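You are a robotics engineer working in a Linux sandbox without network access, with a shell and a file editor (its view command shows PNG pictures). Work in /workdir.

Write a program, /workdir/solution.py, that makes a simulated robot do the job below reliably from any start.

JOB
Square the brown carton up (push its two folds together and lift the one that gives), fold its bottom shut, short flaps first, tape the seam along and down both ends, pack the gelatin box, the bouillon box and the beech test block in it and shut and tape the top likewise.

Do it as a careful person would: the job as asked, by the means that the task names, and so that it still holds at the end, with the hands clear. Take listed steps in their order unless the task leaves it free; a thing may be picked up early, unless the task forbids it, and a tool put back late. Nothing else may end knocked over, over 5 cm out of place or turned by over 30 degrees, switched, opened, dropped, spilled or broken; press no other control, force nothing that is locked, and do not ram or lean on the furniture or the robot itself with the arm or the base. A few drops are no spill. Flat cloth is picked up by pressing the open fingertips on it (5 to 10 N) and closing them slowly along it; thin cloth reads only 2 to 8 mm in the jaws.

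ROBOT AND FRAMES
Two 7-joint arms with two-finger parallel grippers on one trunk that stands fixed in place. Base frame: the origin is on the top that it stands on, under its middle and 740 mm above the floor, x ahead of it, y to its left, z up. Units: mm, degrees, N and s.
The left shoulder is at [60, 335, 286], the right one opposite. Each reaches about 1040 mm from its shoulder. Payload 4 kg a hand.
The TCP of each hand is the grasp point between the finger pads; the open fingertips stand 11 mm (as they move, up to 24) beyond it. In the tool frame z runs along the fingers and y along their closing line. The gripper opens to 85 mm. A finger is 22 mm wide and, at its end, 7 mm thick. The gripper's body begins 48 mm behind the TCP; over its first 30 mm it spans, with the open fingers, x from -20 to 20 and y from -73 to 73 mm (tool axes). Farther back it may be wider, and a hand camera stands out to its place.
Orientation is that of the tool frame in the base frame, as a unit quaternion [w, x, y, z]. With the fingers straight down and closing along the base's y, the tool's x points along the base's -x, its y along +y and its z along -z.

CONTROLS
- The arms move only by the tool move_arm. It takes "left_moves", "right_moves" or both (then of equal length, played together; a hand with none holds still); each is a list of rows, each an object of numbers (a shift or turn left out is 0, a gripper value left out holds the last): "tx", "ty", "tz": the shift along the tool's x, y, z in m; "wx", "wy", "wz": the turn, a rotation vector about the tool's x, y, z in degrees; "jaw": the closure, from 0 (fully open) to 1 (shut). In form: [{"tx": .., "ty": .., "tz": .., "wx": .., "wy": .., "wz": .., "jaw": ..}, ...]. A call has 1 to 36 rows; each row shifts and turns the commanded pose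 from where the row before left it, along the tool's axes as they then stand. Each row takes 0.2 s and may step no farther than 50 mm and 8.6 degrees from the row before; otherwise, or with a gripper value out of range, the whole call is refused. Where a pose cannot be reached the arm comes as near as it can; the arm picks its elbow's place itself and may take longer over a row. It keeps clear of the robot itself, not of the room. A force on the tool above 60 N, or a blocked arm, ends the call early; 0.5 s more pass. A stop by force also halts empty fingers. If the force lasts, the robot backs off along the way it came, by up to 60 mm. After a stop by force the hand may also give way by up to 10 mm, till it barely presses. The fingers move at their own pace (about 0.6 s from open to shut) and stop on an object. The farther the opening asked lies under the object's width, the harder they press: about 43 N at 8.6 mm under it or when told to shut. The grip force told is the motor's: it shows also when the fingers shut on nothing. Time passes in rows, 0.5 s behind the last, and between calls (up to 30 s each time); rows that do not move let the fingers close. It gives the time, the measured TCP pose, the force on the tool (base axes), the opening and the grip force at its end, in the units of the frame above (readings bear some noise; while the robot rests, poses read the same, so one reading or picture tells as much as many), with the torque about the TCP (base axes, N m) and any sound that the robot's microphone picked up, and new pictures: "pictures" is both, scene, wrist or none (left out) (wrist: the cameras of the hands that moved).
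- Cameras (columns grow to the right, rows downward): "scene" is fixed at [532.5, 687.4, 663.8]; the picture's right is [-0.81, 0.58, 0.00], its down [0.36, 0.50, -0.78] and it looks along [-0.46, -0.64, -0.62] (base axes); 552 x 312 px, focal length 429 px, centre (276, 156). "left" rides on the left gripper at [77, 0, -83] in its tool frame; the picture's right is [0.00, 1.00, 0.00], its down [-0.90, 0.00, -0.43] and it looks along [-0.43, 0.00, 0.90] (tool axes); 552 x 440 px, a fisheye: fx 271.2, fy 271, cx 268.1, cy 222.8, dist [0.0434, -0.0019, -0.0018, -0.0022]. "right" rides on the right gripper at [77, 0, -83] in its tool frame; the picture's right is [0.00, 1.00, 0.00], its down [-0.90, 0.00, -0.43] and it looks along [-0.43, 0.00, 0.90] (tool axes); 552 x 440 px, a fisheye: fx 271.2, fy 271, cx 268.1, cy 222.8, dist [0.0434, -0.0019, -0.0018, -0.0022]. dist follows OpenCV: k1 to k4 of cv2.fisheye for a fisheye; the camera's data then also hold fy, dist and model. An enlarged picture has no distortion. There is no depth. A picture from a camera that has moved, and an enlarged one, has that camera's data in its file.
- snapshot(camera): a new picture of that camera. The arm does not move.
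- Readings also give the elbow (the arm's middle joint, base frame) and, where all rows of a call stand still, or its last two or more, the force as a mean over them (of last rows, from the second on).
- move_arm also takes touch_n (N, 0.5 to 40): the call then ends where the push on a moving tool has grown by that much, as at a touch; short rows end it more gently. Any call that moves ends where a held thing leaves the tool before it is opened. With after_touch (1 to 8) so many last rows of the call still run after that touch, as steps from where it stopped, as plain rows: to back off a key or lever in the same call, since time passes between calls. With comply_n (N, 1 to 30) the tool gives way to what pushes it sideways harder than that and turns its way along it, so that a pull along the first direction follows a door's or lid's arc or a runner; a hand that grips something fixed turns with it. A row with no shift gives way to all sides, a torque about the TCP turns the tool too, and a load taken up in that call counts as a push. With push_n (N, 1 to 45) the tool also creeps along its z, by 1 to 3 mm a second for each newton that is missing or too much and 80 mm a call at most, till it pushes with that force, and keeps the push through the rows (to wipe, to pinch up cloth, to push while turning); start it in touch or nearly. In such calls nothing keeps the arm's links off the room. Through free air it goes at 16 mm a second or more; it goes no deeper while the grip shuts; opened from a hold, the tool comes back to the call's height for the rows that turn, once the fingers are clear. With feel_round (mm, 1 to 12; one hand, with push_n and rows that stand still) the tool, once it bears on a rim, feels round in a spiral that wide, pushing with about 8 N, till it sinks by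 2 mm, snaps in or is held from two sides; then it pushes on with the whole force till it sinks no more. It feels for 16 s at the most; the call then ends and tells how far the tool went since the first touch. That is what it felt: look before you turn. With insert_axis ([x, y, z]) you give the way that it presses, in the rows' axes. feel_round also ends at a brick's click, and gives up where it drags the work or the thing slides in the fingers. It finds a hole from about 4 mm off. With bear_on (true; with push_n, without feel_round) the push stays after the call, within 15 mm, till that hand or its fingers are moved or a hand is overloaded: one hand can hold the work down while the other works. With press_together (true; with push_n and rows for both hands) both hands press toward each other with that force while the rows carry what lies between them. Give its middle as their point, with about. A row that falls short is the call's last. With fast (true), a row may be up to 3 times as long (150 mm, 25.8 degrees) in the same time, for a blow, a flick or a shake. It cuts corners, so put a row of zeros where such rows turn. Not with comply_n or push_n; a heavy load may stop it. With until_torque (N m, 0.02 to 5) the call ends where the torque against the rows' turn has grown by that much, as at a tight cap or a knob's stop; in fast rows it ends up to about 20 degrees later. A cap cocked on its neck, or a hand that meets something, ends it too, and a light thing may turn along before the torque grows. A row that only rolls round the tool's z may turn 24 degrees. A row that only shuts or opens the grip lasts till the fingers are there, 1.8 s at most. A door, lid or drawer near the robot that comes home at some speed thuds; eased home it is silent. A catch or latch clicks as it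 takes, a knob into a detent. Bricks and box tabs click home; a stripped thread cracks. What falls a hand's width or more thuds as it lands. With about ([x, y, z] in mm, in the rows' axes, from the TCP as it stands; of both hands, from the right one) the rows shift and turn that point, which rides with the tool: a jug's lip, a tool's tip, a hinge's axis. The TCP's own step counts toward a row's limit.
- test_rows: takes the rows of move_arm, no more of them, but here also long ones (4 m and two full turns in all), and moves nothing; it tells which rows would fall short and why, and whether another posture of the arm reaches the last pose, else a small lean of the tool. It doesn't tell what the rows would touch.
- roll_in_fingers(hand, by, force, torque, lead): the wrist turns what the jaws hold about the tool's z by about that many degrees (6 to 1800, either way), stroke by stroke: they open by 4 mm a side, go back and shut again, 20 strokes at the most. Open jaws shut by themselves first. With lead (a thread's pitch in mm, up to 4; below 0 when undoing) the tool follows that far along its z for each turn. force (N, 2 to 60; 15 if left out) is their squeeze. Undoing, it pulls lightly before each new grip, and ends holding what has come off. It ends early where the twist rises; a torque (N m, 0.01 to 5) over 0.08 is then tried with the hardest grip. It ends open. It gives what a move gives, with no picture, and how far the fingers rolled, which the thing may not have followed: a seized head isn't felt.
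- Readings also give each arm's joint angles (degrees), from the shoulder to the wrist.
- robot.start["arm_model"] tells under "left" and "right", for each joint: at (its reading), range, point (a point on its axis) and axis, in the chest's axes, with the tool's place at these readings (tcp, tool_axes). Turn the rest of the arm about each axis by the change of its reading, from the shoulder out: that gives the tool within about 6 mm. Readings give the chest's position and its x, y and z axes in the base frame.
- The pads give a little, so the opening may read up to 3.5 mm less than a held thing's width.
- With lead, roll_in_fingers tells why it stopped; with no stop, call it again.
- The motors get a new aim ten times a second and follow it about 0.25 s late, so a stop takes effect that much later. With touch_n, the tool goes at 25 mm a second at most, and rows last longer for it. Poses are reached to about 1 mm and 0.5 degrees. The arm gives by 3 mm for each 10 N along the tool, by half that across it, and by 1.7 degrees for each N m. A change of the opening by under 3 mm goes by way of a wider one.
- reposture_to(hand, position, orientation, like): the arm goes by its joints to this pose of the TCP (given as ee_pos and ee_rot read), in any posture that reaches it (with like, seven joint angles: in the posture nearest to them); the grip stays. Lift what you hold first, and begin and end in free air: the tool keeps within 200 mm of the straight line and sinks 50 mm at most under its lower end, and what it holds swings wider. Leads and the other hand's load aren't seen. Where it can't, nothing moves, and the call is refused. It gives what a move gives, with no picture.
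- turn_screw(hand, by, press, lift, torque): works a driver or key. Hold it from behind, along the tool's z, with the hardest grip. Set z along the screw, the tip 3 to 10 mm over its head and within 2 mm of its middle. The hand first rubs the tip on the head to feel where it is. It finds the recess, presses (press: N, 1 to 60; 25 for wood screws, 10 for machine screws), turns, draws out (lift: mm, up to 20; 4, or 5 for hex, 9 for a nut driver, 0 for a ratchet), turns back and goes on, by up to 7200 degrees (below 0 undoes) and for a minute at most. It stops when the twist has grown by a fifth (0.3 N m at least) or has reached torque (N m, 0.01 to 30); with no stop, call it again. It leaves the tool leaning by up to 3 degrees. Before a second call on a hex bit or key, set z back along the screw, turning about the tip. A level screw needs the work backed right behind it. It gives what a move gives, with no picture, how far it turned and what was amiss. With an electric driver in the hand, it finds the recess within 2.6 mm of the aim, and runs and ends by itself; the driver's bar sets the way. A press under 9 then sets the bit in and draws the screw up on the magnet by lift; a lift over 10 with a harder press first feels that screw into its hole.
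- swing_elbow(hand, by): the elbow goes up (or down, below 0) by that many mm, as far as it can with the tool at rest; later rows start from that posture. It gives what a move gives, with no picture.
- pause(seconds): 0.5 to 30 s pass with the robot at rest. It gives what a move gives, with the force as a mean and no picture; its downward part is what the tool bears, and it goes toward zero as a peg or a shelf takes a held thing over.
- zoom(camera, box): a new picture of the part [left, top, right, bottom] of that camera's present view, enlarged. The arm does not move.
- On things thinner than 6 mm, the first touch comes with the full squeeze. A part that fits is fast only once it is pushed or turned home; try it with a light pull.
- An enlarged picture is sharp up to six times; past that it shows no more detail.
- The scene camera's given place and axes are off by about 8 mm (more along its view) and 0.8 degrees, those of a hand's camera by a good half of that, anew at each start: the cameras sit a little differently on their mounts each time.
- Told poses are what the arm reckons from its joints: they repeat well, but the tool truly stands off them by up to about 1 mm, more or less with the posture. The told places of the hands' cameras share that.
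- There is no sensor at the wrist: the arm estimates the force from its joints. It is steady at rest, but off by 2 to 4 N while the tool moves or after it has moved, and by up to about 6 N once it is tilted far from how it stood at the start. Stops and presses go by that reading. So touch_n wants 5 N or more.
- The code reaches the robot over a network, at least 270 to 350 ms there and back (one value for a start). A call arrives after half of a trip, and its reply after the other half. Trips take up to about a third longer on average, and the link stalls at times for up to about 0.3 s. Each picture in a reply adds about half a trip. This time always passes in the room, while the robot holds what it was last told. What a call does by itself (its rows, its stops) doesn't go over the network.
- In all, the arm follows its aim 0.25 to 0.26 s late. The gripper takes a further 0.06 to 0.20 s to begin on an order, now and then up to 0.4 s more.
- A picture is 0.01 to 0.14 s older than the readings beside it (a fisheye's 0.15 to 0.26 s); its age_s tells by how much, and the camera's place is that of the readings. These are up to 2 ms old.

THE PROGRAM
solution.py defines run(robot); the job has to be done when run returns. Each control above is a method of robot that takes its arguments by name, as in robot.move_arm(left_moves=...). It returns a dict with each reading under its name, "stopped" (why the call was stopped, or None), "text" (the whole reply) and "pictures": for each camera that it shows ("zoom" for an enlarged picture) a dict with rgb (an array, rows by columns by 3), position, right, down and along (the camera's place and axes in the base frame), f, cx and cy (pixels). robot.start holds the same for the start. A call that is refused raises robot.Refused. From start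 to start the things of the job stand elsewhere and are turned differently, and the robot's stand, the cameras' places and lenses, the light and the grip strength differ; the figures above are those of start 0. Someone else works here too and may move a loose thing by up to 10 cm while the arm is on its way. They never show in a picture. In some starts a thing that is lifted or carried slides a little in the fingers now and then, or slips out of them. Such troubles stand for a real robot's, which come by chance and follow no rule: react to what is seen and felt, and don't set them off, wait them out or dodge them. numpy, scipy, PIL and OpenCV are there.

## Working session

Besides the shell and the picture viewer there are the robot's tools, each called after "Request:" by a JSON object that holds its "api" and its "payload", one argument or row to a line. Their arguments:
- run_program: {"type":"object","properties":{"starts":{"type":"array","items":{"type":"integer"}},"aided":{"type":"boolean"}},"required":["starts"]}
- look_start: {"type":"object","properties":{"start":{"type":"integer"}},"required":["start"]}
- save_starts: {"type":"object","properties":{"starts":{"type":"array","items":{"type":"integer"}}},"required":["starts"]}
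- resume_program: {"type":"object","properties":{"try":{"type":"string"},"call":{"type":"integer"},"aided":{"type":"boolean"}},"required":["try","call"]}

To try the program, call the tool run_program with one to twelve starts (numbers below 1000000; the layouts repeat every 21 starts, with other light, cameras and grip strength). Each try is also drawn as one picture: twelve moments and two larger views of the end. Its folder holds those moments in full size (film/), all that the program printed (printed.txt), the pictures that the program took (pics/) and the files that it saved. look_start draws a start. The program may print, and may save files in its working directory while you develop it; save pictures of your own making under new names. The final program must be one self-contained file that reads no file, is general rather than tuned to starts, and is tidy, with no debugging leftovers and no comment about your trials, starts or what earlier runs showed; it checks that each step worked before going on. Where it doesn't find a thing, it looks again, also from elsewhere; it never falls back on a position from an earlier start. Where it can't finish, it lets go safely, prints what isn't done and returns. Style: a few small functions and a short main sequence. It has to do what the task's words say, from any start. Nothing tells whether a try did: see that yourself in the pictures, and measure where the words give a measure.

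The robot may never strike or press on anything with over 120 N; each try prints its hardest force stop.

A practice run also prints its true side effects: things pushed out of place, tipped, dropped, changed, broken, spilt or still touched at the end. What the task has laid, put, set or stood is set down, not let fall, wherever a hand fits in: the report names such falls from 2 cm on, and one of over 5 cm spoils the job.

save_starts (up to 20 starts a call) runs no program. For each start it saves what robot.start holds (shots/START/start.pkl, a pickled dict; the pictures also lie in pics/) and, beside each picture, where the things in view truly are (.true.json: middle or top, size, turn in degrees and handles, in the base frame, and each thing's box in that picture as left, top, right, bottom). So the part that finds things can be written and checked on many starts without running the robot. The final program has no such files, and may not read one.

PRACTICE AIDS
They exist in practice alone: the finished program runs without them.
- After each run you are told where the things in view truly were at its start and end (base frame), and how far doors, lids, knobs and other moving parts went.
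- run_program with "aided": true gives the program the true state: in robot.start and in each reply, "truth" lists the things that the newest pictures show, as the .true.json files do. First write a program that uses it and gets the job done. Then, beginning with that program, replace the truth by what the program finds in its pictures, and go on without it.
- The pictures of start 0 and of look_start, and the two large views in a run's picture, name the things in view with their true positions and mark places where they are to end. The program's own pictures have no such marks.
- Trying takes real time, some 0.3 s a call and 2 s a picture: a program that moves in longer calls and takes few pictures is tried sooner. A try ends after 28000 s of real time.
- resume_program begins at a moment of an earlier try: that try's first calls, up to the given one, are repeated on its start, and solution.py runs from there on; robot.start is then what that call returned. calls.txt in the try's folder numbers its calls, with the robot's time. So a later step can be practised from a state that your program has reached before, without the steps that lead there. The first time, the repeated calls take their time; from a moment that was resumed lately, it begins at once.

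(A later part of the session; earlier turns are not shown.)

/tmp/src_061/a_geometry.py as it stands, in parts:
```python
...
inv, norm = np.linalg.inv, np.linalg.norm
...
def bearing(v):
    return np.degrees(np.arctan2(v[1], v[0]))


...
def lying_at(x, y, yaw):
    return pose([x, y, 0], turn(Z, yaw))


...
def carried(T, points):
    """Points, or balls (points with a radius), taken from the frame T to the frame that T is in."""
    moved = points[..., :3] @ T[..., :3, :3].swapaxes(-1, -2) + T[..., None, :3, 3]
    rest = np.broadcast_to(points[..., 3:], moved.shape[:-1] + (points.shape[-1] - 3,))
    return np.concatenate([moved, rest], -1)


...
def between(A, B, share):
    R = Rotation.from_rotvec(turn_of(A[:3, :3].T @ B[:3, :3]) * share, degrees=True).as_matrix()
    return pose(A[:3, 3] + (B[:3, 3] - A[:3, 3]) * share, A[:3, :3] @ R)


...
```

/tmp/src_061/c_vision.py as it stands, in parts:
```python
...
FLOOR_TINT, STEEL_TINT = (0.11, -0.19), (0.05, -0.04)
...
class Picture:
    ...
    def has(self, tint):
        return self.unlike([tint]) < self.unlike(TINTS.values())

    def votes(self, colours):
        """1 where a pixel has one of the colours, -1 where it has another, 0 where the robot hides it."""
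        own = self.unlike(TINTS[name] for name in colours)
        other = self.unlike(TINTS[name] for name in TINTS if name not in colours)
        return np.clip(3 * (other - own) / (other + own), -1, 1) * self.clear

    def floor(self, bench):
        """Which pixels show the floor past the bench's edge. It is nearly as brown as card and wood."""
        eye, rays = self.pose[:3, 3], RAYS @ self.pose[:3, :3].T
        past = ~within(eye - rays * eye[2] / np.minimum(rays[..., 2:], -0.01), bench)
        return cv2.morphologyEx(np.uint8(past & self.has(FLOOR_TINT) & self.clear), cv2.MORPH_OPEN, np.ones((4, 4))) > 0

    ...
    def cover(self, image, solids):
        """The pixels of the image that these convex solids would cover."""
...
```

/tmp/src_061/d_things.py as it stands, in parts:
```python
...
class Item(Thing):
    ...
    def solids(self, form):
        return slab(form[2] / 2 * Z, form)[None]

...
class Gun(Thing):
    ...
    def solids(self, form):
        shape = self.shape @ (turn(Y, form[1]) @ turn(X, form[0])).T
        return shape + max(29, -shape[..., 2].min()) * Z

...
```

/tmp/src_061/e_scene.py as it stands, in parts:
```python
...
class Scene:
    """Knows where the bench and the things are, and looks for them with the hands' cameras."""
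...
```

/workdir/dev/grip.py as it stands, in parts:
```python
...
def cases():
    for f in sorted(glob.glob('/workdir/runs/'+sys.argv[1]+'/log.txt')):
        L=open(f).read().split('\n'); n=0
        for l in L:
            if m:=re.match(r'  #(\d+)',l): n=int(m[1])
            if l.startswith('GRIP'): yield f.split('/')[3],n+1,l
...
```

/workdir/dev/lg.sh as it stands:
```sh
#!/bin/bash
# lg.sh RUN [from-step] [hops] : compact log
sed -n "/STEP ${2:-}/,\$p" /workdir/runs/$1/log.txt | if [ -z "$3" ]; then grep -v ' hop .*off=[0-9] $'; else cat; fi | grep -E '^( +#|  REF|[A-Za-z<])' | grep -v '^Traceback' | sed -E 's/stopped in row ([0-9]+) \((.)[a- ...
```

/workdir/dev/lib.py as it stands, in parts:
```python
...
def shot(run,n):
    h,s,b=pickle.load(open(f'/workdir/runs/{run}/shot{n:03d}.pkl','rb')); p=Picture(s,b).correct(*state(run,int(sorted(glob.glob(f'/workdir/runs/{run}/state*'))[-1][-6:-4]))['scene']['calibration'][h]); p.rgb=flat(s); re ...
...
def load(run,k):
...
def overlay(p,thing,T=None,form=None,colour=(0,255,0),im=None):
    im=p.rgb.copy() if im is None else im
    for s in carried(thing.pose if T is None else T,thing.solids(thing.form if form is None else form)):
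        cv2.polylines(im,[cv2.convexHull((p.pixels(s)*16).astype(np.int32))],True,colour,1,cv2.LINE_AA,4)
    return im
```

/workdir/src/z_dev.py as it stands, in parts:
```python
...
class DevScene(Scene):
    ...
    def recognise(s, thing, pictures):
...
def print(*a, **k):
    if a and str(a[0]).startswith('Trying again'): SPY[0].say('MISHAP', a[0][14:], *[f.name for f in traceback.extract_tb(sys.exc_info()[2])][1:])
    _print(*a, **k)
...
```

```bash
cd /workdir && cat src/z_dev.py; sed -n 22,26p runs/061_start61/calls.txt | cut -c1-400; grep -n '#24 \|#25 ' runs/061_start61/log.txt
```

```text
# ---- development wrapper (never part of the final file)
import pickle, time, glob, traceback, sys
np.set_printoptions(precision=1, suppress=True, linewidth=190)
exec(open('/workdir/dev/config.py').read())
class Spy:
    def __init__(s, robot):
        s.r, s.start, s.n, s.truth, s.fresh, s.Refused = robot, robot.start, 0, {}, set(), robot.Refused
        s.dry = robot.__class__.__name__ == 'Dry'
        s.log = open('/tmp/log.txt' if s.dry else 'log.txt', 'w', buffering=1)
    def say(s, *a): print(*a, file=s.log)
    def move_arm(s, **kw):
        s.n += 1; r = s.r.move_arm(**kw)
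        extra = [re.sub(r"out of reach, approached as far as the arm can|; the commanded pose is now the measured one", "", l)[:160] for l in r['text'].split('\n') if l and not l.startswith(('left_', 'right_', 'chest', 'clock', 'pictures')) and 'joints allow' not in l]
        s.say(f"  #{s.n} t={r['clock']:.0f}", *[f"{h[0]}{np.array(r[h+'_ee_pos'])} F{np.round(r[h+'_ft_force']).astype(int)} w={r[h+'_grip_width']}/{r[h+'_finger_force']:.0f}" for h in HANDS if h + '_moves' in kw], *extra)
        if not s.dry and WATCH and any(f.name in WATCH for f in traceback.extract_stack()):
            cam = s.r.start['pictures'].get('scene') or s.__dict__.setdefault('cam', None) or s.r.snapshot(camera='scene')['pictures']['scene']; s.cam = cam
            d = s.focus() - cam['position']; u, v = (cam['f'] * (d @ cam[k]) / (d @ cam['along']) + cam[c] for k, c in (('right', 'cx'), ('down', 'cy')))
            u, v = np.clip(u, 50, 500), np.clip(v, 36, 275); s.r.zoom(camera='scene', box=[int(u - 48), int(v - 34), int(u + 48), int(v + 34)])
            for h in WATCH_HANDS: s.r.snapshot(camera=h)
        return r
    def reposture_to(s, **kw):
        try: r = s.r.reposture_to(**kw)
        except s.Refused as e: s.say('  REFUSED', kw['hand'], np.round(kw['position']), np.round(kw['like']), e); raise
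        s.n += 1; h = kw['hand']; q = np.array(r[h + '_joint angles'])
        s.say(f"  #{s.n} t={r['clock']:.0f} hop {h[0]}{np.round(r[h+'_ee_pos']).astype(int)} q={q.round().astype(int)} off={np.abs(q-kw['like']).max():.0f}", r['stopped'] or '', *[np.round(kw['like'])] * bool(np.abs(q-kw['like']).max() > 10))
        sc = s.__dict__.get('scene')
        if sc and h in sc.arms.held and not r['stopped']:
            kind = ('gun' if sc.carton.taped_as == 'upright' else '') if sc.arms.held[h][0] is sc.gun else 'item' * (sc.step > 12)
            if kind in DROP and np.random.rand() < DROP[kind]:
                del DROP[kind]; s.say('SIMULATED DROP', kind, 'tilt', np.degrees(np.arccos((sc.arms.chain[h].forward(q[None])[0][0] @ inv(sc.arms.held[h][1]))[2, 2] * .99999)).round())
                r = s.move_arm(**{h + '_moves': [dict(jaw=1 - (r[h + '_grip_width'] + 16) / 85)] * 4})
        return r
    def snapshot(s, camera):
        s.n += 1; r = s.r.snapshot(camera=camera)
        for t in r.get('truth') or []: s.truth[t['name'].replace('brown carton', 'c').strip()] = dict(t, n=s.n)
        return r
def true_state(spy, thing, since):
    t = {k: v for k, v in spy.truth.items() if v['n'] >= since}
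    if isinstance(thing, Item) and thing.name in t:
        v = t[thing.name]; yaw = v["yaw"] + 90 * (thing.form[0] < thing.form[1])
        if thing.pose is not None: yaw += 180 * (heading(yaw) @ thing.pose[:3, 0] < 0)
        return lying_at(*v['centre'][:2], yaw), thing.form
    if isinstance(thing, Gun) and 'red tape gun' in t:
        v = t['red tape gun']; thing.fell and spy.say('TRUE GUN', v); return lying_at(*v['centre'][:2], v['yaw']) @ pose([-89.2, -18.4, 0]), thing.form
    if isinstance(thing, Carton) and 'c' in t:
        A = spy.truth; v = t['c']; c = np.array(v['centre'], float)
        walls = sorted([(A[k]['n'], 180 - A[k]['now'] if 'back' in k else A[k]['now']) for k in A if k.endswith('wall')])
        a = walls[-1][1] if walls else thing.form[0]
        if thing.stance == 'lying': return lying_at(*c[:2], v['yaw']) @ pose(75 * cos(a) * X), np.array([a, 0, 0])
        end = 'top' if thing.stance == 'upright' else 'bottom'; sg = 1 if end == 'top' else -1
        flaps = [np.mean([A[k]['now'] for k in (f'c {w} {end} flap' for w in ws) if k in t] or [thing.form[i + 1]]) for i, ws in enumerate((('left', 'right'), ('front', 'back')))]
        T = lying_at(*c[:2], v['yaw']); sg = np.sign((inv(T) @ thing.pose)[1, 3])
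        T = T @ pose([75 * cos(a), sg * (75 * sin(a) + 2), 0])
        return T @ lying_at(0, 0, 180 * (T[:3, 0] @ thing.pose[:3, 0] < 0)), np.array([a if sg > 0 else 180 - a, *flaps])
class DevScene(Scene):
    def picture(s, h, masked=True):
        if s.robot.dry: return None
        shot = s.robot.snapshot(camera=h)['pictures'][h]; balls = np.vstack([TRUNK, *map(s.arms.balls, HANDS)])[:999 * masked]
        p = Picture(shot, balls).correct(*s.calibration[h]); p.n = s.robot.n
        pickle.dump((h, {k: v for k, v in shot.items()}, balls), open(f'shot{p.n:03d}.pkl', 'wb'))
        return p
    def core_in_hand(s, h):
        return inv(s.arms.held[h][1]) @ s.gun.core if s.robot.dry else Scene.core_in_hand(s, h)
    def grip_on_gun(s, h):
        before = s.arms.held[h][1]
        if s.robot.dry: return before
        g = Scene.grip_on_gun(s, h); D = before @ inv(g); t = s.robot.truth.get('red tape gun', {})
        s.robot.say('GRIP roller moved', (D @ Gun.ROLLER - Gun.ROLLER)[:3, 3], 'tip', turn_of(D[:3, :3])[1].round(1),
                    'true centre', carried(g @ inv(s.arms.at(h)), np.array([t['centre']], float))[0] if t.get('n') == s.robot.n else '')
        return g
    def is_packed(s, item, p):
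        ok = Scene.is_packed(s, item, p); s.robot.say("PACKED", item.name, p.n, ok); return ok
    def recognise(s, thing, pictures):
        if s.robot.dry: return True
        before = thing.pose, thing.form.copy(); t0 = time.process_time()
        ok = Scene.recognise(s, thing, pictures); seen = thing.pose, thing.form
        if before[0] is not None: thing.pose, thing.form = before
        true = true_state(s.robot, thing, min(p.n for p in pictures)); thing.pose, thing.form = seen
        msg = f"see {thing.name} {[p.n for p in pictures]} ok={ok} q={np.round(s.quality,2).tolist()} {time.process_time()-t0:.1f}s"
        if ok: msg += f" at {thing.pose[:2,3]} {bearing(thing.pose[:3,0]):.1f} {thing.form}"
        if true and ok: D = inv(true[0]) @ thing.pose; msg += f" ERR {D[:2,3]} {bearing(D[:3,0]):.1f} true form {true[1]}"
        s.robot.say(msg)
        s.cases.append(dict(name=thing.name, stance=getattr(thing, 'stance', None), before=before, true=true, shots=[p.n for p in pictures], step=s.step))
        if USE_TRUTH and true: thing.pose, thing.form = true; return True
        if USE_TRUTH and before[0] is not None: thing.pose, thing.form = before; return True
        return ok
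_print = print
def print(*a, **k):
    if a and str(a[0]).startswith('Trying again'): SPY[0].say('MISHAP', a[0][14:], *[f.name for f in traceback.extract_tb(sys.exc_info()[2])][1:])
    _print(*a, **k)
SPY = [None]
def zoom_at(robot, camera, point, half):
    r = robot.snapshot(camera=camera); cam = r['pictures'][camera]; d = point - cam['position']
    x, y, z = (d @ cam[k] for k in ('right', 'down', 'along')); rho = np.hypot(x, y)
    k = cam['f'] / z if camera == 'scene' else cam['f'] * np.arctan2(rho, z) * (1 + 0.04 * np.arctan2(rho, z) ** 2) / rho
    u, v = np.clip(k * x + cam['cx'], half, 551 - half), np.clip(k * y + cam['cy'], half, cam['rgb'].shape[0] - 1 - half)
    robot.zoom(camera=camera, box=[int(u - half), int(v - half * 0.8), int(u + half), int(v + half * 0.8)])
    return {t['name']: t for t in r.get('truth') or []}
def state_of(scene):
    a = scene.arms
    return dict(n=scene.robot.n, reply={k: v for k, v in a.reply.items() if k not in ('pictures', 'truth')}, aim=a.aim, furniture=a.furniture, truth=scene.robot.truth,
                things=[(t.pose, t.form, getattr(t, 'stance', None), t in a.things) for t in [scene.carton, scene.gun, *scene.items]],
                start={k: v for k, v in scene.robot.start.items() if k not in ('pictures', 'truth')},
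                scene={k: getattr(scene, k) for k in ('calibration', 'bench', 'open_bench', 'site', 'gun_hand')})
def restore(spy, st):
    spy.start, spy.n, spy.truth = st['start'], st['n'], st['truth']; scene = DevScene(spy); a = scene.arms
    a.reply, a.aim, a.furniture = st['reply'], dict(st['aim']), st['furniture']; scene.__dict__.update(st['scene'])
    for t, (T, form, stance, there) in zip(list(a.things), st['things']):
        t.pose, t.form = T, form if len(form) == len(t.form) else t.form
        if stance: t.stance = stance
        if not there: a.things.remove(t)
    scene.gun.home, a.bench = scene.gun.pose, scene.bench
    scene.flat_place = lying_at(215, 0, 90) if scene.gun_hand == 'left' else lying_at(230, 0, -90)
    return scene
def run(robot, resume=None, stop=None):
    resume, stop = resume or RESUME, stop or STOP
    spy = SPY[0] = Spy(robot); k0 = 0; t0 = time.time()
    if resume:
        k0 = resume[1]; scene = restore(spy, pickle.load(open(glob.glob(f'/workdir/runs/{resume[0]}')[0] + f'/state{k0:02d}.pkl', 'rb')))
    else: scene = DevScene(spy)
    spy.scene = scene; scene.cases = []; spy.focus = lambda: next(((scene.arms.at(h) @ inv(g) @ (Gun.ROLLER if t is scene.gun else np.eye(4)))[:3, 3] for h, (t, g) in scene.arms.held.items()), scene.carton.box()[0][:3, 3])
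    if EXP:
        scene.arms.reply = robot.start; scene.arms.aim = {h: scene.arms.at(h) for h in HANDS}; scene.step = k0
        g = dict(globals(), scene=scene, spy=spy, robot=robot, arms=scene.arms, carton=scene.carton)
        try: exec(open(f'/workdir/dev/{EXP}.py').read(), g)
        except Exception: spy.say(traceback.format_exc(limit=-4)); print('EXP FAILED')
        return
    for k, (name, step) in enumerate([*steps(scene), ('end', None)]):
        if k < k0: continue
        if not spy.dry: pickle.dump(state_of(scene), open(f'state{k:02d}.pkl', 'wb'))
        if k >= stop or not step: break
        scene.step = k; spy.say(f"STEP {k} {name}: call {spy.n} clock {scene.arms.reply['clock']:.0f} real {time.time()-t0:.0f}")
        try: attempt(scene, step, 1 if spy.dry else RETRY or 1)
        except Exception as e:
            spy.say(traceback.format_exc(limit=-4)); print('FAILED', k, name, repr(e)[:200]); break
        finally:
            if not spy.dry: pickle.dump(scene.cases, open('cases.pkl', 'wb'))
    if not spy.dry:
        with suppress(Failed, robot.Refused): let_go(scene)
    print('reached', k, 'call', spy.n, 'clock', round(scene.arms.reply['clock']), 'real', round(time.time() - t0))
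_is_taped = is_taped
def is_taped(carton, p, end):
    ok = _is_taped(carton, p, end); SPY[0].say('TAPED', end, p.n, ok); pickle.dump((carton.pose, carton.stance, end), open(f'taped{p.n}.pkl', 'wb')); return ok or not STRICT
22 85.7 s reposture_to
23 86.0 s snapshot
24 92.1 s move_arm
25 97.1 s move_arm
26 99.4 s move_arm
23:  #24 t=92 l[  93.1 -201.3   40.5] F[0 0 2] w=86.0/1 stopped in row 9 (left hand): the force on the tool changed by as much as was asked; the commanded pose now lies on the row's line, as far along as the tool got
25:  #25 t=97 l[ 106.  -129.   236.1] F[ 0 -1 -2] w=85.3/0
```

```bash
cd /workdir && cat > /tmp/v.py <<'E'
exec(open('/workdir/dev/lib.py').read())
ims=[]
for n in (23,50,84):
    h,s,b=pickle.load(open(f'/workdir/runs/061_start61/shot{n:03d}.pkl','rb'))
    ims.append(s['rgb'])
cv2.imwrite('/tmp/v61.png',np.hstack(ims)[...,::-1])
E
python3 /tmp/v.py
```

```text
(no output)
```

View /tmp/v61.png

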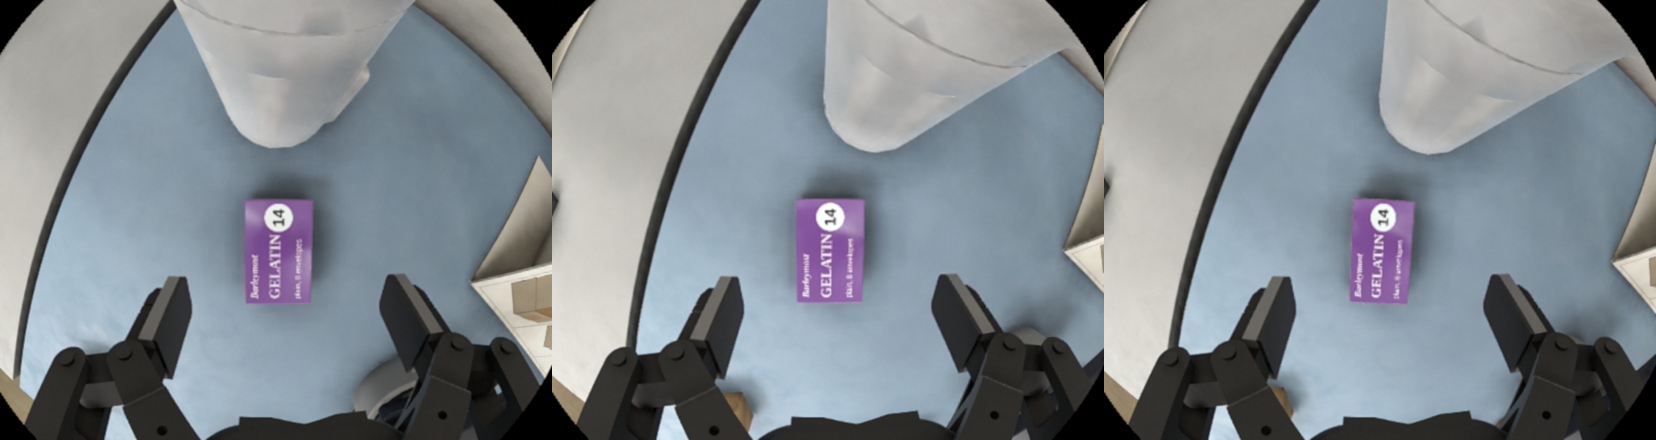

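```bash
cd /workdir && dev/lg.sh 061_start55 10 | grep -v '^see carton\|^see gel\|see beech\|see bouillon' | head -60; echo; dev/lg.sh 061_start65 10 | grep -v '^see carton\|^see gel\|see beech\|see bouillon' | head -60
```

```text
STEP 10 tape the bottom: call 194 clock 607 real 805
 #197 t=620 l[349.5 419.8 380.4] F[-1 -1 -2] w=85.2/0 r[350.2 -420.1 380.2] F[1 2 -1] w=85.2/0
see tape gun [203] q=[0.8, -0.03] at [-251.8 502.6] -124.8 [0. 0.]
 #204 t=645 l[-263.1 485.9 141.2] F[-5 4 -2] w=54.3/0
 #205 t=650 l[-265.8 482.3 31.6] F[-3 4 0] w=54.3/0
 #206 t=652 l[-265.6 482.7 31.7] F[-3 4 1] w=21.9/44
 #208 t=655 l[-265.1 483.1 142.] F[-4 3 -6] w=21.9/44
 #211 t=664 r[300.9 -87.1 207.3] F[-1 2 7] w=86.4/3
 #212 t=666 r[301.7 -87.4 206.6] F[0 -1 7] w=36.0/2
 #213 t=670 r[306.2 -90.8 203.2] F[1 -3 9] w=35.1/1
MISHAP the tape gun left the fingers. tape_seam draw_tape reach travel <genexpr> glide hop reposture check_hold
 #216 t=679 l[-142.7 343. 106.] F[-1 1 -1] w=12.0/0
 #217 t=682 l[-147.4 387. 160.8] F[-1 0 -3] w=12.0/0
 #218 t=684 r[326.9 -110.9 234.7] F[2 -1 1] w=39.6/0 stopped in row 6 (right hand): the held thing left the tool
 #219 t=685 r[339.5 -119.6 252.8] F[0 -2 -4] w=35.7/0
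 #223 t=699 l[350.4 419.8 379.9] F[0 0 1] w=85.2/0 r[350.3 -419.6 380.2] F[-1 2 -1] w=84.9/0
see tape gun [225, 227, 229, 231, 234, 236, 238, 240] q=[0.84, -0.08] at [-237.5 421.3] -82.0 [0. 0.]
 #241 t=765 l[350.2 420.1 379.7] F[-2 -1 0] w=20.7/0 r[338.8 -148.3 380.4] F[0 1 -2] w=21.3/0
 REFUSED right [179. -241. 232.] [-21. 58. 17. 129. -28. 98. 107.] 
 REFUSED right [179. -241. 232.] [-21. 58. 17. 129. -28. 98. 107.] 
 #249 t=793 l[275.3 9.6 97.8] F[-6 6 -1] w=20.7/0 r[257.7 -216.8 97.7] F[1 -5 -3] w=21.3/0
 #250 t=795 l[277.6 -0.1 97.8] F[-4 28 0] w=21.3/2 r[260.6 -207.4 97.] F[-1 -27 -1] w=21.6/1
 #251 t=798 l[237.2 14.5 109.5] F[-5 26 -2] w=24.9/2 r[237.1 -192.1 108.6] F[1 -28 -3] w=25.5/2
 #252 t=799 l[237. 16.2 104.7] F[-5 10 0] w=17.7/0 r[237.3 -192.7 102.8] F[0 -10 -2] w=26.4/0 TOUCH l4
 #253 t=802 l[235.7 62.3 103.3] F[-5 4 -1] w=27.9/0 r[236.5 -239.9 103.7] F[1 -4 -2] w=27.6/0
 #261 t=838 l[349.9 420. 380.2] F[-1 -1 -1] w=85.2/0 r[350.1 -420. 379.6] F[-1 1 -1] w=85.2/0
see tape gun [264] q=[0.71, -0.02] at [-234. 400.3] -85.5 [0. 0.]
MISHAP the tape gun is not where it was. tape_seam draw_tape fetch_gun pick_up_gun pick_up approach
 #265 t=851 l[-240.4 446.9 190.8] F[0 0 -3] w=85.2/0
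 #266 t=853 r[350.1 -420. 450.] F[-1 0 -1] w=85.2/0
see tape gun [271, 273, 275, 277, 280, 282, 284, 286] q=[0.84, -0.08] at [-236.5 420.2] -82.2 [0. 0.]
see tape gun [290] q=[0.72, -0.03] at [-234. 398.3] -85.3 [0. 0.]
MISHAP the tape gun is not where it was. tape_seam draw_tape fetch_gun pick_up_gun pick_up approach
 #291 t=941 l[-239.9 445.1 190.6] F[-2 0 -2] w=85.2/0
 #292 t=943 r[349.8 -419.7 450.2] F[-1 -1 -3] w=85.2/0
see tape gun [297, 299, 301, 303, 306, 308, 310, 312] q=[0.84, -0.09] at [-236.5 420.2] -82.2 [0. 0.]
see tape gun [316] q=[0.72, -0.03] at [-234. 398.2] -85.5 [0. 0.]
<run_path>.Failed: the tape gun is not where it was
 #317 t=1030 l[-239.7 446.3 190.7] F[-3 0 -3] w=85.2/0
 #318 t=1032 r[350.4 -420. 450.] F[0 0 -1] w=85.2/0

STEP 10 tape the bottom: call 190 clock 572 real 740
 #193 t=583 l[350.3 419.7 380.1] F[1 -1 -1] w=85.3/0 r[349.7 -420.2 379.5] F[-1 1 1] w=85.3/0
see tape gun [197] q=[0.91, -0.03] at [112.6 -496.7] -9.0 [0. 0.]
 #198 t=601 r[85.1 -491.5 140.9] F[-1 0 0] w=54.3/0
 #199 t=606 r[89.2 -492.8 30.4] F[-1 0 0] w=54.3/0
 #200 t=608 r[89.1 -492.8 30.6] F[-1 0 0] w=24.0/34
MISHAP the fingers missed the tape gun. tape_seam draw_tape fetch_gun pick_up_gun pick_up
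 #201 t=610 l[349.7 419.9 450.1] F[0 0 -1] w=85.3/0
 #202 t=611 r[89. -492.8 30.6] F[-1 0 0] w=35.9/0
 #203 t=613 r[29.8 -483.7 67.9] F[-1 0 0] w=36.5/0
 #208 t=628 l[349.7 420. 380.] F[0 -1 -1] w=85.3/0 r[350.2 -420.3 380.1] F[0 0 0] w=85.3/0
see tape gun [210, 212, 214, 216, 219, 221, 223, 225] q=[0.66, -0.06] at [108.6 -496.2] -10.2 [0. 0.]
see tape gun [229] q=[0.91, -0.02] at [112.1 -496.2] -9.2 [0. 0.]
 #230 t=710 r[85.3 -491.9 141.2] F[-1 1 0] w=54.3/0
 #231 t=716 r[88.3 -492.5 29.9] F[-1 0 2] w=54.3/0
 #232 t=717 r[88.3 -492.5 30.] F[0 0 2] w=24.0/34
MISHAP the fingers missed the tape gun. tape_seam draw_tape fetch_gun pick_up_gun pick_up
 #233 t=720 l[349.6 420.3 450.1] F[1 -1 -1] w=85.3/0
 #234 t=721 r[88.1 -492.5 31.2] F[-1 0 1] w=36.5/0
 #235 t=723 r[29.3 -482.5 67.9] F[0 2 0] w=36.5/0
 #240 t=738 l[350.4 419.9 380.1] F[1 -2 -1] w=85.3/0 r[350.3 -419.7 380.] F[0 1 0] w=85.3/0
see tape gun [242, 244, 246, 248, 251, 253, 255, 257] q=[0.66, -0.06] at [109.1 -495.7] -11.0 [0. 0.]
see tape gun [261] q=[0.91, -0.03] at [112.1 -496.2] -9.0 [0. 0.]
 #262 t=820 r[85.4 -491.5 141.2] F[0 0 0] w=54.3/0
 #263 t=825 r[88.5 -492.1 30.9] F[-1 2 0] w=54.3/0
 #264 t=827 r[88.3 -492.2 30.4] F[-1 2 0] w=24.0/34
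MISHAP the fingers missed the tape gun. tape_seam draw_tape fetch_gun pick_up_gun pick_up
 #265 t=829 l[349.7 419.5 450.] F[-1 -2 -2] w=85.3/0
 #266 t=831 r[88.5 -492.4 30.5] F[0 2 0] w=35.9/0
 #267 t=833 r[30.1 -482.8 68.2] F[0 1 -1] w=35.9/0
 #272 t=848 l[350.2 419.6 380.] F[0 -1 -2] w=85.3/0 r[349.6 -419.9 379.8] F[0 1 1] w=85.3/0
see tape gun [274, 276, 278, 280, 283, 285, 287, 289] q=[0.66, -0.06] at [108.1 -495.7] -10.2 [0. 0.]
see tape gun [293] q=[0.91, -0.02] at [113.1 -496.2] -9.2 [0. 0.]
 #294 t=930 r[84.7 -491.3 141.] F[0 2 -2] w=54.3/0
 #295 t=936 r[89.8 -492.3 30.5] F[0 2 0] w=54.3/0
 #296 t=937 r[89.7 -492.3 30.6] F[0 2 0] w=24.0/34
<run_path>.Failed: the fingers missed the tape gun
 #297 t=940 l[350. 419.4 449.9] F[1 -1 -1] w=85.3/0
 #298 t=941 r[89.6 -492.2 30.5] F[0 2 0] w=36.5/0
 #299 t=943 r[30.3 -482.3 68.] F[1 0 -2] w=36.5/0
 #304 t=958 l[350.2 420.2 379.6] F[-1 -2 -2] w=85.3/0 r[349.5 -420.3 379.7] F[-1 0 1] w=85.3/0
```

```bash
cd /workdir && cat > /tmp/v.py <<'E'
exec(open('/workdir/dev/lib.py').read())
run='061_start55'; sc=load(run,10); g=sc.gun
ims=[]
for n in (264,227,225):
    p=shot(run,n); im=overlay(p,g,lying_at(-237.5,421.3,-82)); im=overlay(p,g,lying_at(-234,400.3,-85.5),colour=(255,0,255),im=im); ims.append(im)
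cv2.imwrite('/tmp/v55.png',np.hstack(ims)[...,::-1])
E
python3 /tmp/v.py; grep -ho 'w=2[0-9]\.[0-9]/[3-5][0-9]' runs/0[4-6]*/log.txt | sort | uniq -c | awk '$1>5' | tr '\n' ';' | sed 's/  */ /g'
```

```text
 18 w=21.8/33; 81 w=21.8/34; 41 w=21.8/36; 11 w=21.9/30; 31 w=21.9/31; 53 w=22.0/30; 50 w=22.0/31; 11 w=22.0/32; 45 w=22.0/33; 47 w=22.0/37; 21 w=22.0/38; 24 w=22.0/41; 19 w=22.0/43; 20 w=22.0/45; 43 w=22.1/30; 31 w=22.1/31; 7 w=22.1/32; 17 w=22.1/33; 18 w=22.1/34; 46 w=22.1/35; 6 w=22.1/36; 41 w=22.1/37; 36 w=22.1/38; 8 w=22.1/39; 41 w=22.1/40; 37 w=22.1/42; 125 w=22.1/43; 45 w=22.1/44; 7 w=22.4/30; 6 w=22.4/31; 6 w=22.4/37; 7 w=23.1/34; 13 w=23.5/31;
```

View /tmp/v55.png

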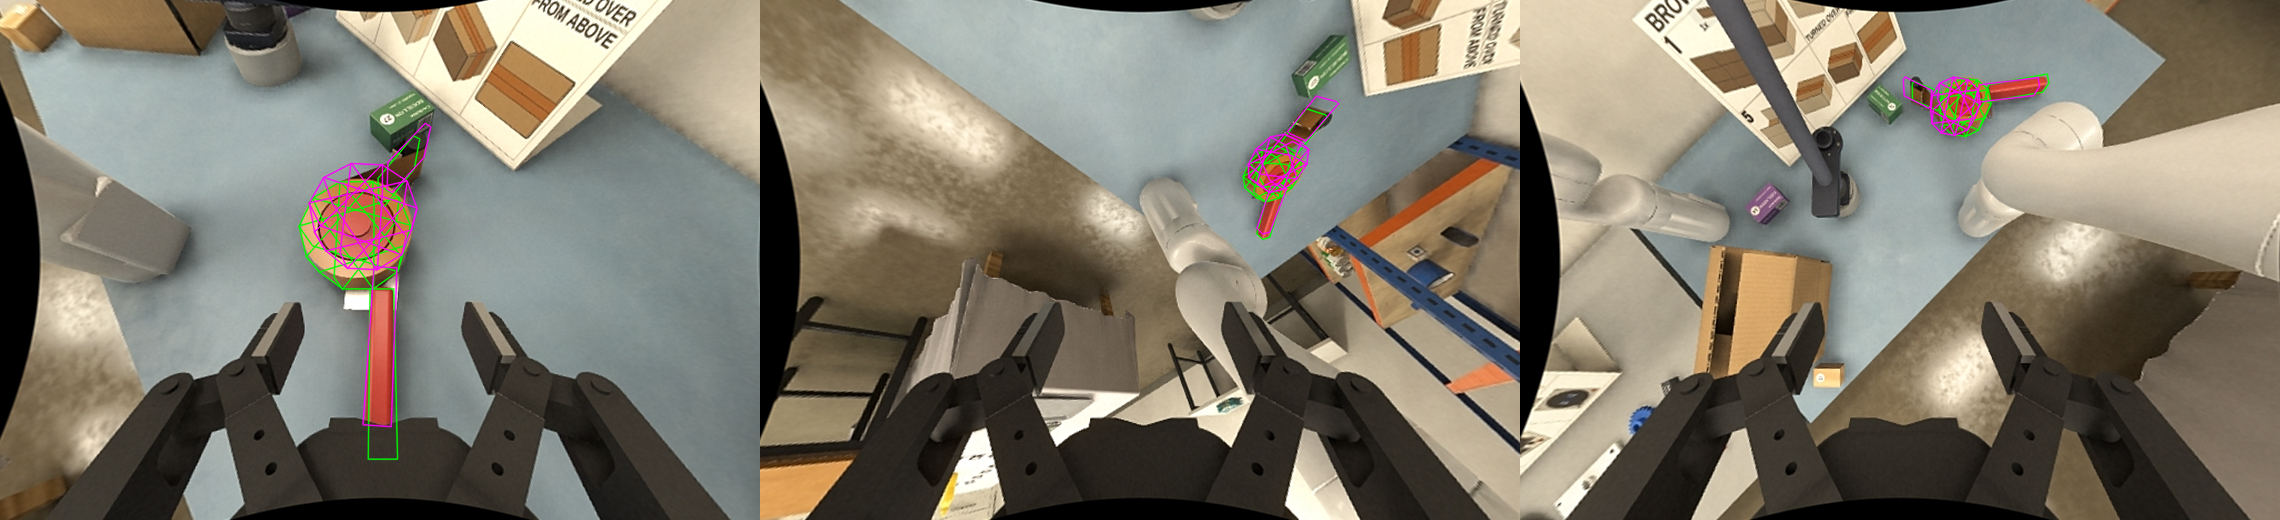

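```bash
cd /workdir && cat src/c_vision.py | sed -n 1,85p; cat > /tmp/v.py <<'E'
exec(open('/workdir/dev/lib.py').read())
ims=[]
for run,n,fell in (('061_start55',264,True),('061_start55',203,False),('061_start65',197,False)):
    sc=load(run,10); g=sc.gun; g.fell=fell
    p=shot(run,n); v=sc.votes(g,p); im=np.dstack([(v<0)*-v*255,(v>0)*v*255,(v==0)*120]).astype(np.uint8)
    ims.append(np.vstack([p.rgb[90:470,260:500],im[90:470,260:500]]))
    if n==264:
        for k in np.linspace(-.5,1.5,9):
            T=between(lying_at(-237.5,421.3,-82),lying_at(-234,400.3,-85.5),k); print(k,p.cover(v,carried(T,g.solids(g.form))).sum().round())
cv2.imwrite('/tmp/v55b.png',cv2.resize(np.hstack(ims)[...,::-1],None,fx=1.3,fy=1.3))
E
python3 /tmp/v.py
```

```text
# ---------------------------------------------------------------- pictures

FOCAL, WIDE, HIGH = 240, 760, 520                # the distortion-free picture
RAYS = unit(np.dstack([*np.meshgrid(np.arange(WIDE) - WIDE / 2, np.arange(HIGH) - HIGH / 2),
                       np.full((HIGH, WIDE), FOCAL)])).astype(np.float32)
PIXELS = np.arange(HIGH * WIDE).reshape(HIGH, WIDE)
CAMERA = pose([77, 0, -83], axes([-0.4305, 0, 0.9026], Y))
TINTS = {"bench": (-0.10, 0.07), "brown": (0.22, -0.35), "green": (-0.22, -0.20),   # log red/green, log blue/green
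         "purple": (0.16, 0.26), "red": (0.90, -0.17), "amber": (0.50, -0.80)}
FLOOR_TINT, STEEL_TINT = (0.11, -0.19), (0.05, -0.04)


def view(eye, target, up):
    """The tool pose that has the hand's camera at eye and shows the target above the fingers."""
    along = np.subtract(target, eye)
    return pose(eye, axes(along, np.cross(along, up)) @ turn(X, -10)) @ inv(CAMERA)


class Picture:
    """A hand camera's picture, freed of the fisheye's distortion and of its colour cast."""

    def __init__(self, shot, robot_balls):
        self.told = self.pose = pose(shot["position"], axes(shot["along"], shot["right"]))
        angle = np.arccos(RAYS[..., 2])
        scale = np.polyval([*shot["dist"][::-1], 1], angle ** 2) / np.sinc(angle / np.pi)
        source = RAYS[..., :2] * scale[..., None] * (shot["f"], shot["fy"]) + (shot["cx"], shot["cy"])
        rgb = cv2.remap(cv2.GaussianBlur(shot["rgb"].astype(np.float32), (0, 0), 0.6),
                        source.astype(np.float32), None, cv2.INTER_LINEAR)
        self.grey = rgb.mean(2).astype(np.uint8)
        self.tint = np.log((rgb[..., ::2] + 4) / (rgb[..., 1:2] + 4))
        self.clear = (rgb.max(2) > 25) & (angle < 1.0)
        for *centre, radius in carried(inv(self.pose), robot_balls).astype(np.float32):
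            if norm(centre) > radius:
                self.clear &= RAYS @ np.array(centre) < np.sqrt(norm(centre) ** 2 - radius ** 2)

    def correct(self, mount, cast):
        self.pose, self.tint = self.told @ mount, self.tint - np.float32(cast)
        return self

    def unlike(self, tints):
        return np.min([norm(self.tint - np.float32(tint), axis=2) for tint in tints], 0)

    def has(self, tint):
        return self.unlike([tint]) < self.unlike(TINTS.values())

    def votes(self, colours):
        """1 where a pixel has one of the colours, -1 where it has another, 0 where the robot hides it."""
        own = self.unlike(TINTS[name] for name in colours)
        other = self.unlike(TINTS[name] for name in TINTS if name not in colours)
        return np.clip(3 * (other - own) / (other + own), -1, 1) * self.clear

    def floor(self, bench):
        """Which pixels show the floor past the bench's edge. It is nearly as brown as card and wood."""
        eye, rays = self.pose[:3, 3], RAYS @ self.pose[:3, :3].T
        past = ~within(eye - rays * eye[2] / np.minimum(rays[..., 2:], -0.01), bench)
        return cv2.morphologyEx(np.uint8(past & self.has(FLOOR_TINT) & self.clear), cv2.MORPH_OPEN, np.ones((4, 4))) > 0

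    def pixels(self, points):
        local = (points - self.pose[:3, 3]) @ self.pose[:3, :3]
        return local[..., :2] * FOCAL / np.maximum(local[..., 2:], 10) + (WIDE / 2, HIGH / 2)

    def sample(self, image, points):
        return cv2.remap(image.astype(np.float32), self.pixels(points).astype(np.float32), None, cv2.INTER_LINEAR)

    def cover(self, image, solids):
        """The pixels of the image that these convex solids would cover."""
        pixels = self.pixels(solids)
        low = np.clip(pixels.min((0, 1)), 0, (WIDE - 1, HIGH - 1)).astype(int)
        high = np.clip(pixels.max((0, 1)) + 2, 1, (WIDE, HIGH)).astype(int)
        mask = np.zeros((high - low)[::-1], np.uint8)
        for outline in ((pixels - low) * 16).astype(np.int32):
            cv2.fillConvexPoly(mask, cv2.convexHull(outline), 1, shift=4)
        return image[low[1]:high[1], low[0]:high[0]][mask.view(bool)]


def mount_error(pictures):
    """How a camera sits off its told place: rays to the same detail from two places have to meet."""
    sift, matcher, pairs = cv2.SIFT_create(contrastThreshold=0.015), cv2.BFMatcher(), []
    details = [(p, *sift.detectAndCompute(p.grey, p.clear.astype(np.uint8))) for p in pictures]
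    for (one, spots, codes), (two, other_spots, other_codes) in itertools.combinations(details, 2):
        pairs += [((one.told, two.told), (spots[a.queryIdx].pt, other_spots[a.trainIdx].pt))
                  for a, b in matcher.knnMatch(codes, other_codes, 2) if a.distance < 0.75 * b.distance]
    places, pixels = map(np.array, zip(*pairs))
    rays = unit(np.insert(pixels - 0.25 - (WIDE / 2, HIGH / 2), 2, FOCAL, axis=2))

-0.5 1868.0
-0.25 2632.0
0.0 3328.0
0.25 3731.0
0.5 4165.0
0.75 4350.0
1.0 4490.0
1.25 4224.0
1.5 3652.0
```

View /tmp/v55b.png

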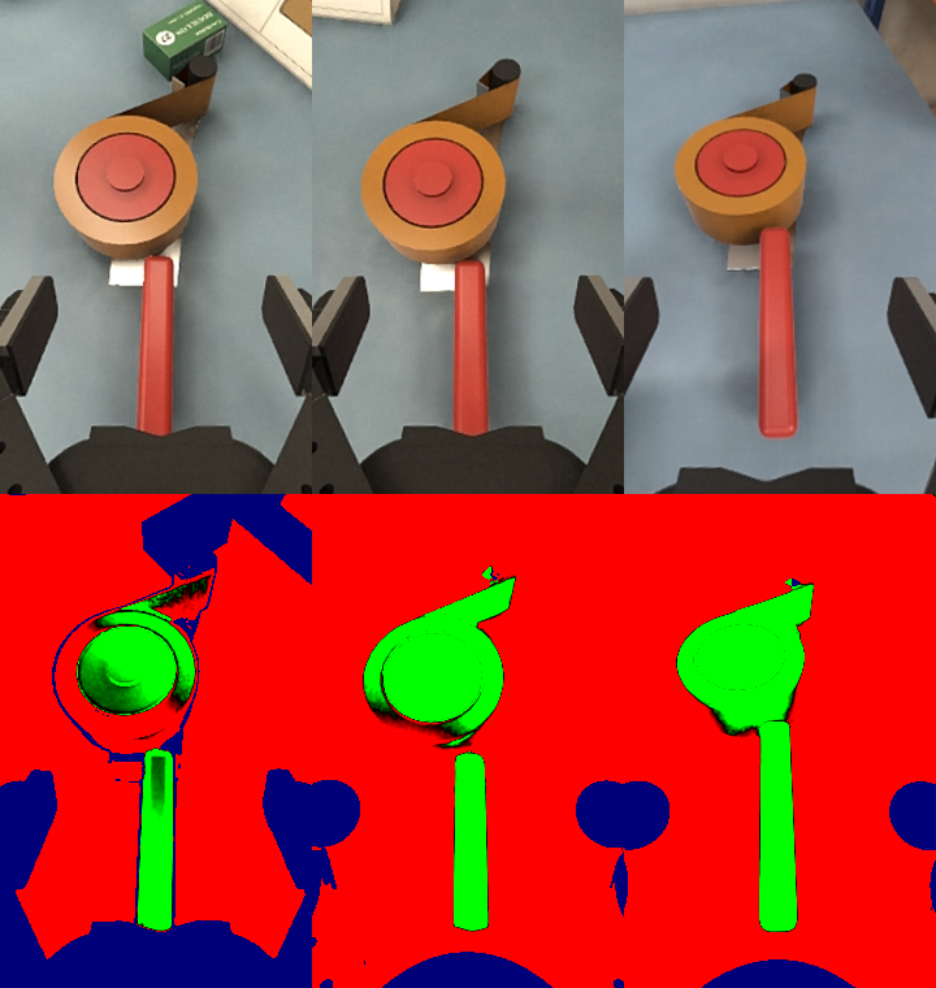

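```bash
cd /workdir && cat > /tmp/gv.py <<'E'
exec(open('/workdir/dev/lib.py').read())
import os
part=int(sys.argv[1]); out=[]
base=Scene.votes
def mk(brown,steel):
    def votes(self,thing,p):
        v=base(self,thing,p)
        if brown is not None:
            m=(p.votes(['brown'])>0)&(v<0)&~p.floor(self.bench); v[m]=brown
        if steel: v[p.has(STEEL_TINT)]=0
        return v
    return votes
runs=[r for r in sorted(glob.glob('/workdir/runs/0[45]*/cases.pkl'))]
done=0
for f in runs[part::2][::-1]:
    run=f.split('/')[-2]
    try: cs=[c for c in pickle.load(open(f,'rb')) if c['name']=='tape gun' and c['true'] is not None and c['step'] in (0,10)]
    except Exception: continue
    if len(cs)<3 or not os.path.exists(f'/workdir/runs/{run}/state10.pkl'): continue
    for i,c in enumerate(cs[:3]):
        sc=load(run,max(c['step'],1)); g=sc.gun; ps=[shot(run,n) for n in c['shots']]; row=[]
        for b,s in ((None,0),(0,0),(0,1),(0.3,1)):
            Scene.votes=mk(b,s); g.pose=c['true'][0]; ok=sc.recognise(g,ps); D=inv(c['true'][0])@g.pose
            row+= [*D[:2,3],bearing(D[:3,0]),sc.quality[0]]
        out.append([i]+row)
    done+=1
    if done>=9: break
np.save(f'/tmp/gv{part}.npy',out)
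E
export OMP_NUM_THREADS=1; time (python3 /tmp/gv.py 0 & python3 /tmp/gv.py 1; wait); python3 -c "
import numpy as np
np.set_printoptions(precision=2,suppress=True,linewidth=170)
a=np.vstack([np.load('/tmp/gv0.npy'),np.load('/tmp/gv1.npy')])
for i in range(3):
    b=a[a[:,0]==i,1:]; print(i,len(b)); print(np.median(b,0)); print(b.min(0)); print(b.max(0))
"
```

```text
0 11
[ 1.07  2.47 -0.5   0.79  1.01  1.    0.5   0.88  1.41  0.81  1.    0.97  1.    0.55  1.    0.98]
[-5.3  -0.61 -1.25  0.61 -0.29 -0.59 -0.5   0.84 -0.38 -1.13 -0.25  0.96 -1.54 -1.17  0.    0.96]
[3.45 3.98 0.5  0.86 1.97 4.11 2.   0.94 2.55 4.47 2.25 0.98 2.55 3.98 2.5  0.98]
1 11
[1.67 1.07 0.5  0.87 0.34 0.91 0.25 0.97 1.14 0.83 0.5  0.99 0.09 1.56 0.25 0.99]
[-0.67 -0.9  -0.25  0.78 -2.14 -1.16 -0.25  0.93 -1.14 -1.56 -0.    0.99 -1.65 -0.72 -0.25  0.99]
[5.1  4.06 0.75 0.93 2.57 4.29 0.75 0.98 3.06 4.34 0.75 1.   2.57 4.29 0.75 1.  ]
2 11
[ 0.55  1.8  -0.25  0.8   1.14  0.64  0.25  0.89  1.94  0.42  1.    0.97  1.69  0.26  1.    0.98]
[-5.02 -0.03 -1.    0.61 -1.02 -0.72 -0.5   0.84  0.   -1.04 -1.    0.96 -1.58 -1.36 -0.5   0.96]
[3.62 4.96 1.   0.84 2.14 3.96 2.25 0.93 2.77 5.41 2.75 0.99 3.79 5.44 2.75 0.99]
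real	1m51.706s
user	3m18.286s
sys	0m5.815s
```

```bash
cd /workdir && python3 - <<'E'
import sys; sys.path.insert(0,'dev'); from ed import *
print(open('dev/ed.py').read())
E
ls -t dev /tmp/*.py | head -40 | tr '\n' ' '; grep -l 'gun left the fingers' runs/0[56]*/log.txt | cut -d/ -f2 | tr '\n' ' '; dev/lg.sh 061_start60 0 1 | grep -B6 -A2 'MISHAP'
```

```text
import glob
def sub(old,new,count=1):
    hits=[f for f in glob.glob('/workdir/src/*.py') if old in open(f).read()]
    assert len(hits)==1,(hits,old[:70])
    s=open(hits[0]).read();assert count==0 or s.count(old)==count,(s.count(old),old[:70]);open(hits[0],'w').write(s.replace(old,new))
def span(a,b,new):
    hits=[f for f in glob.glob('/workdir/src/[a-y]*.py') if a in open(f).read()]
    assert len(hits)==1,(hits,a[:70])
    s=open(hits[0]).read();assert s.count(a)==1,a;i=s.index(a);j=s.index(b,i) if b else len(s);open(hits[0],'w').write(s[:i]+new+s[j:])

/tmp/gv.py /tmp/v.py /tmp/t.py /tmp/g.py /tmp/e.py /tmp/b.py /tmp/a.py /tmp/v2.py /tmp/t2.py /tmp/fs.py /tmp/fl.py /tmp/tv.py /tmp/v1.py /tmp/col.py /tmp/mos.py /tmp/feas.py /tmp/fitk.py /tmp/site1.py  dev: config.py mk.sh gunx.py offs.py lib.py drops.py dry2.py taped.py carry.py grip.py marg.py mm.sh resurvey.py holds.py lg.sh exp1.py tapeinit.py v.py maps.py all.sh 056_start12 056_start14 057_start33 057_start35 059_start31 059_start38 059_start42 059_start44 059_start45 059_start46 059_start47 059_start48 059_start50 061_start55  REFUSED right [-10. 210. 184.] [67. 55. -69. 75. 51. 83. 2.] 
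 #90 t=289 hop r[46 145 242] q=[56 44 -72 84 45 83 7] off=3 
 REFUSED right [-10. 210. 184.] [67. 55. -69. 75. 51. 83. 2.] 
 #91 t=290 hop r[20 179 216] q=[62 49 -69 80 46 82 6] off=4 
 REFUSED right [-10. 210. 184.] [67. 55. -69. 75. 51. 83. 2.] 
 #92 t=293 r[-4. 202.6 191.] F[-1 0 0] w=85.3/0 right hand : row 4 (row 4: the arm would meet the other arm; short by 12.0 mm and 0.0 degrees)
MISHAP a move ended early (out of reach). drag_into_place approach reach travel <genexpr> glide glide glide feel move
 #93 t=296 l[349.9 420.3 450.8] F[1 2 0] w=85.0/0
 #94 t=297 r[-3.9 202.6 191.3] F[0 -1 0] w=85.3/0
--
 #382 t=1167 hop l[266 -68 276] q=[16 15 -60 108 28 46 75] off=1 
 #383 t=1171 hop l[382 44 520] q=[47 8 -45 113 87 96 63] off=0 
 #384 t=1175 hop l[-32 -126 308] q=[57 32 -68 83 26 77 24] off=2 
 #385 t=1177 hop l[-1 -176 146] q=[76 50 -48 76 39 79 8] off=2 
see gelatin box [386] q=[0.9, 0.0] at [2. -174.] 44.5 [85. 54. 30.]
 #387 t=1179 l[2. -174.1 142.4] F[1 1 1] w=85.3/0 left hand : row 2 (row 2: the arm would meet the other arm; short by 10.0 mm and 0.0 degrees)
MISHAP a move ended early (out of reach). pack pick_up feel move
 #388 t=1182 l[-9.6 -185. 236.2] F[-1 1 1] w=85.3/0 left hand : row 10 (row 10: the arm would meet the other arm; short by 5.0 mm and 0.0 degrees)
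 #389 t=1184 r[349.8 -419.7 450.2] F[-1 1 -1] w=85.3/0
```

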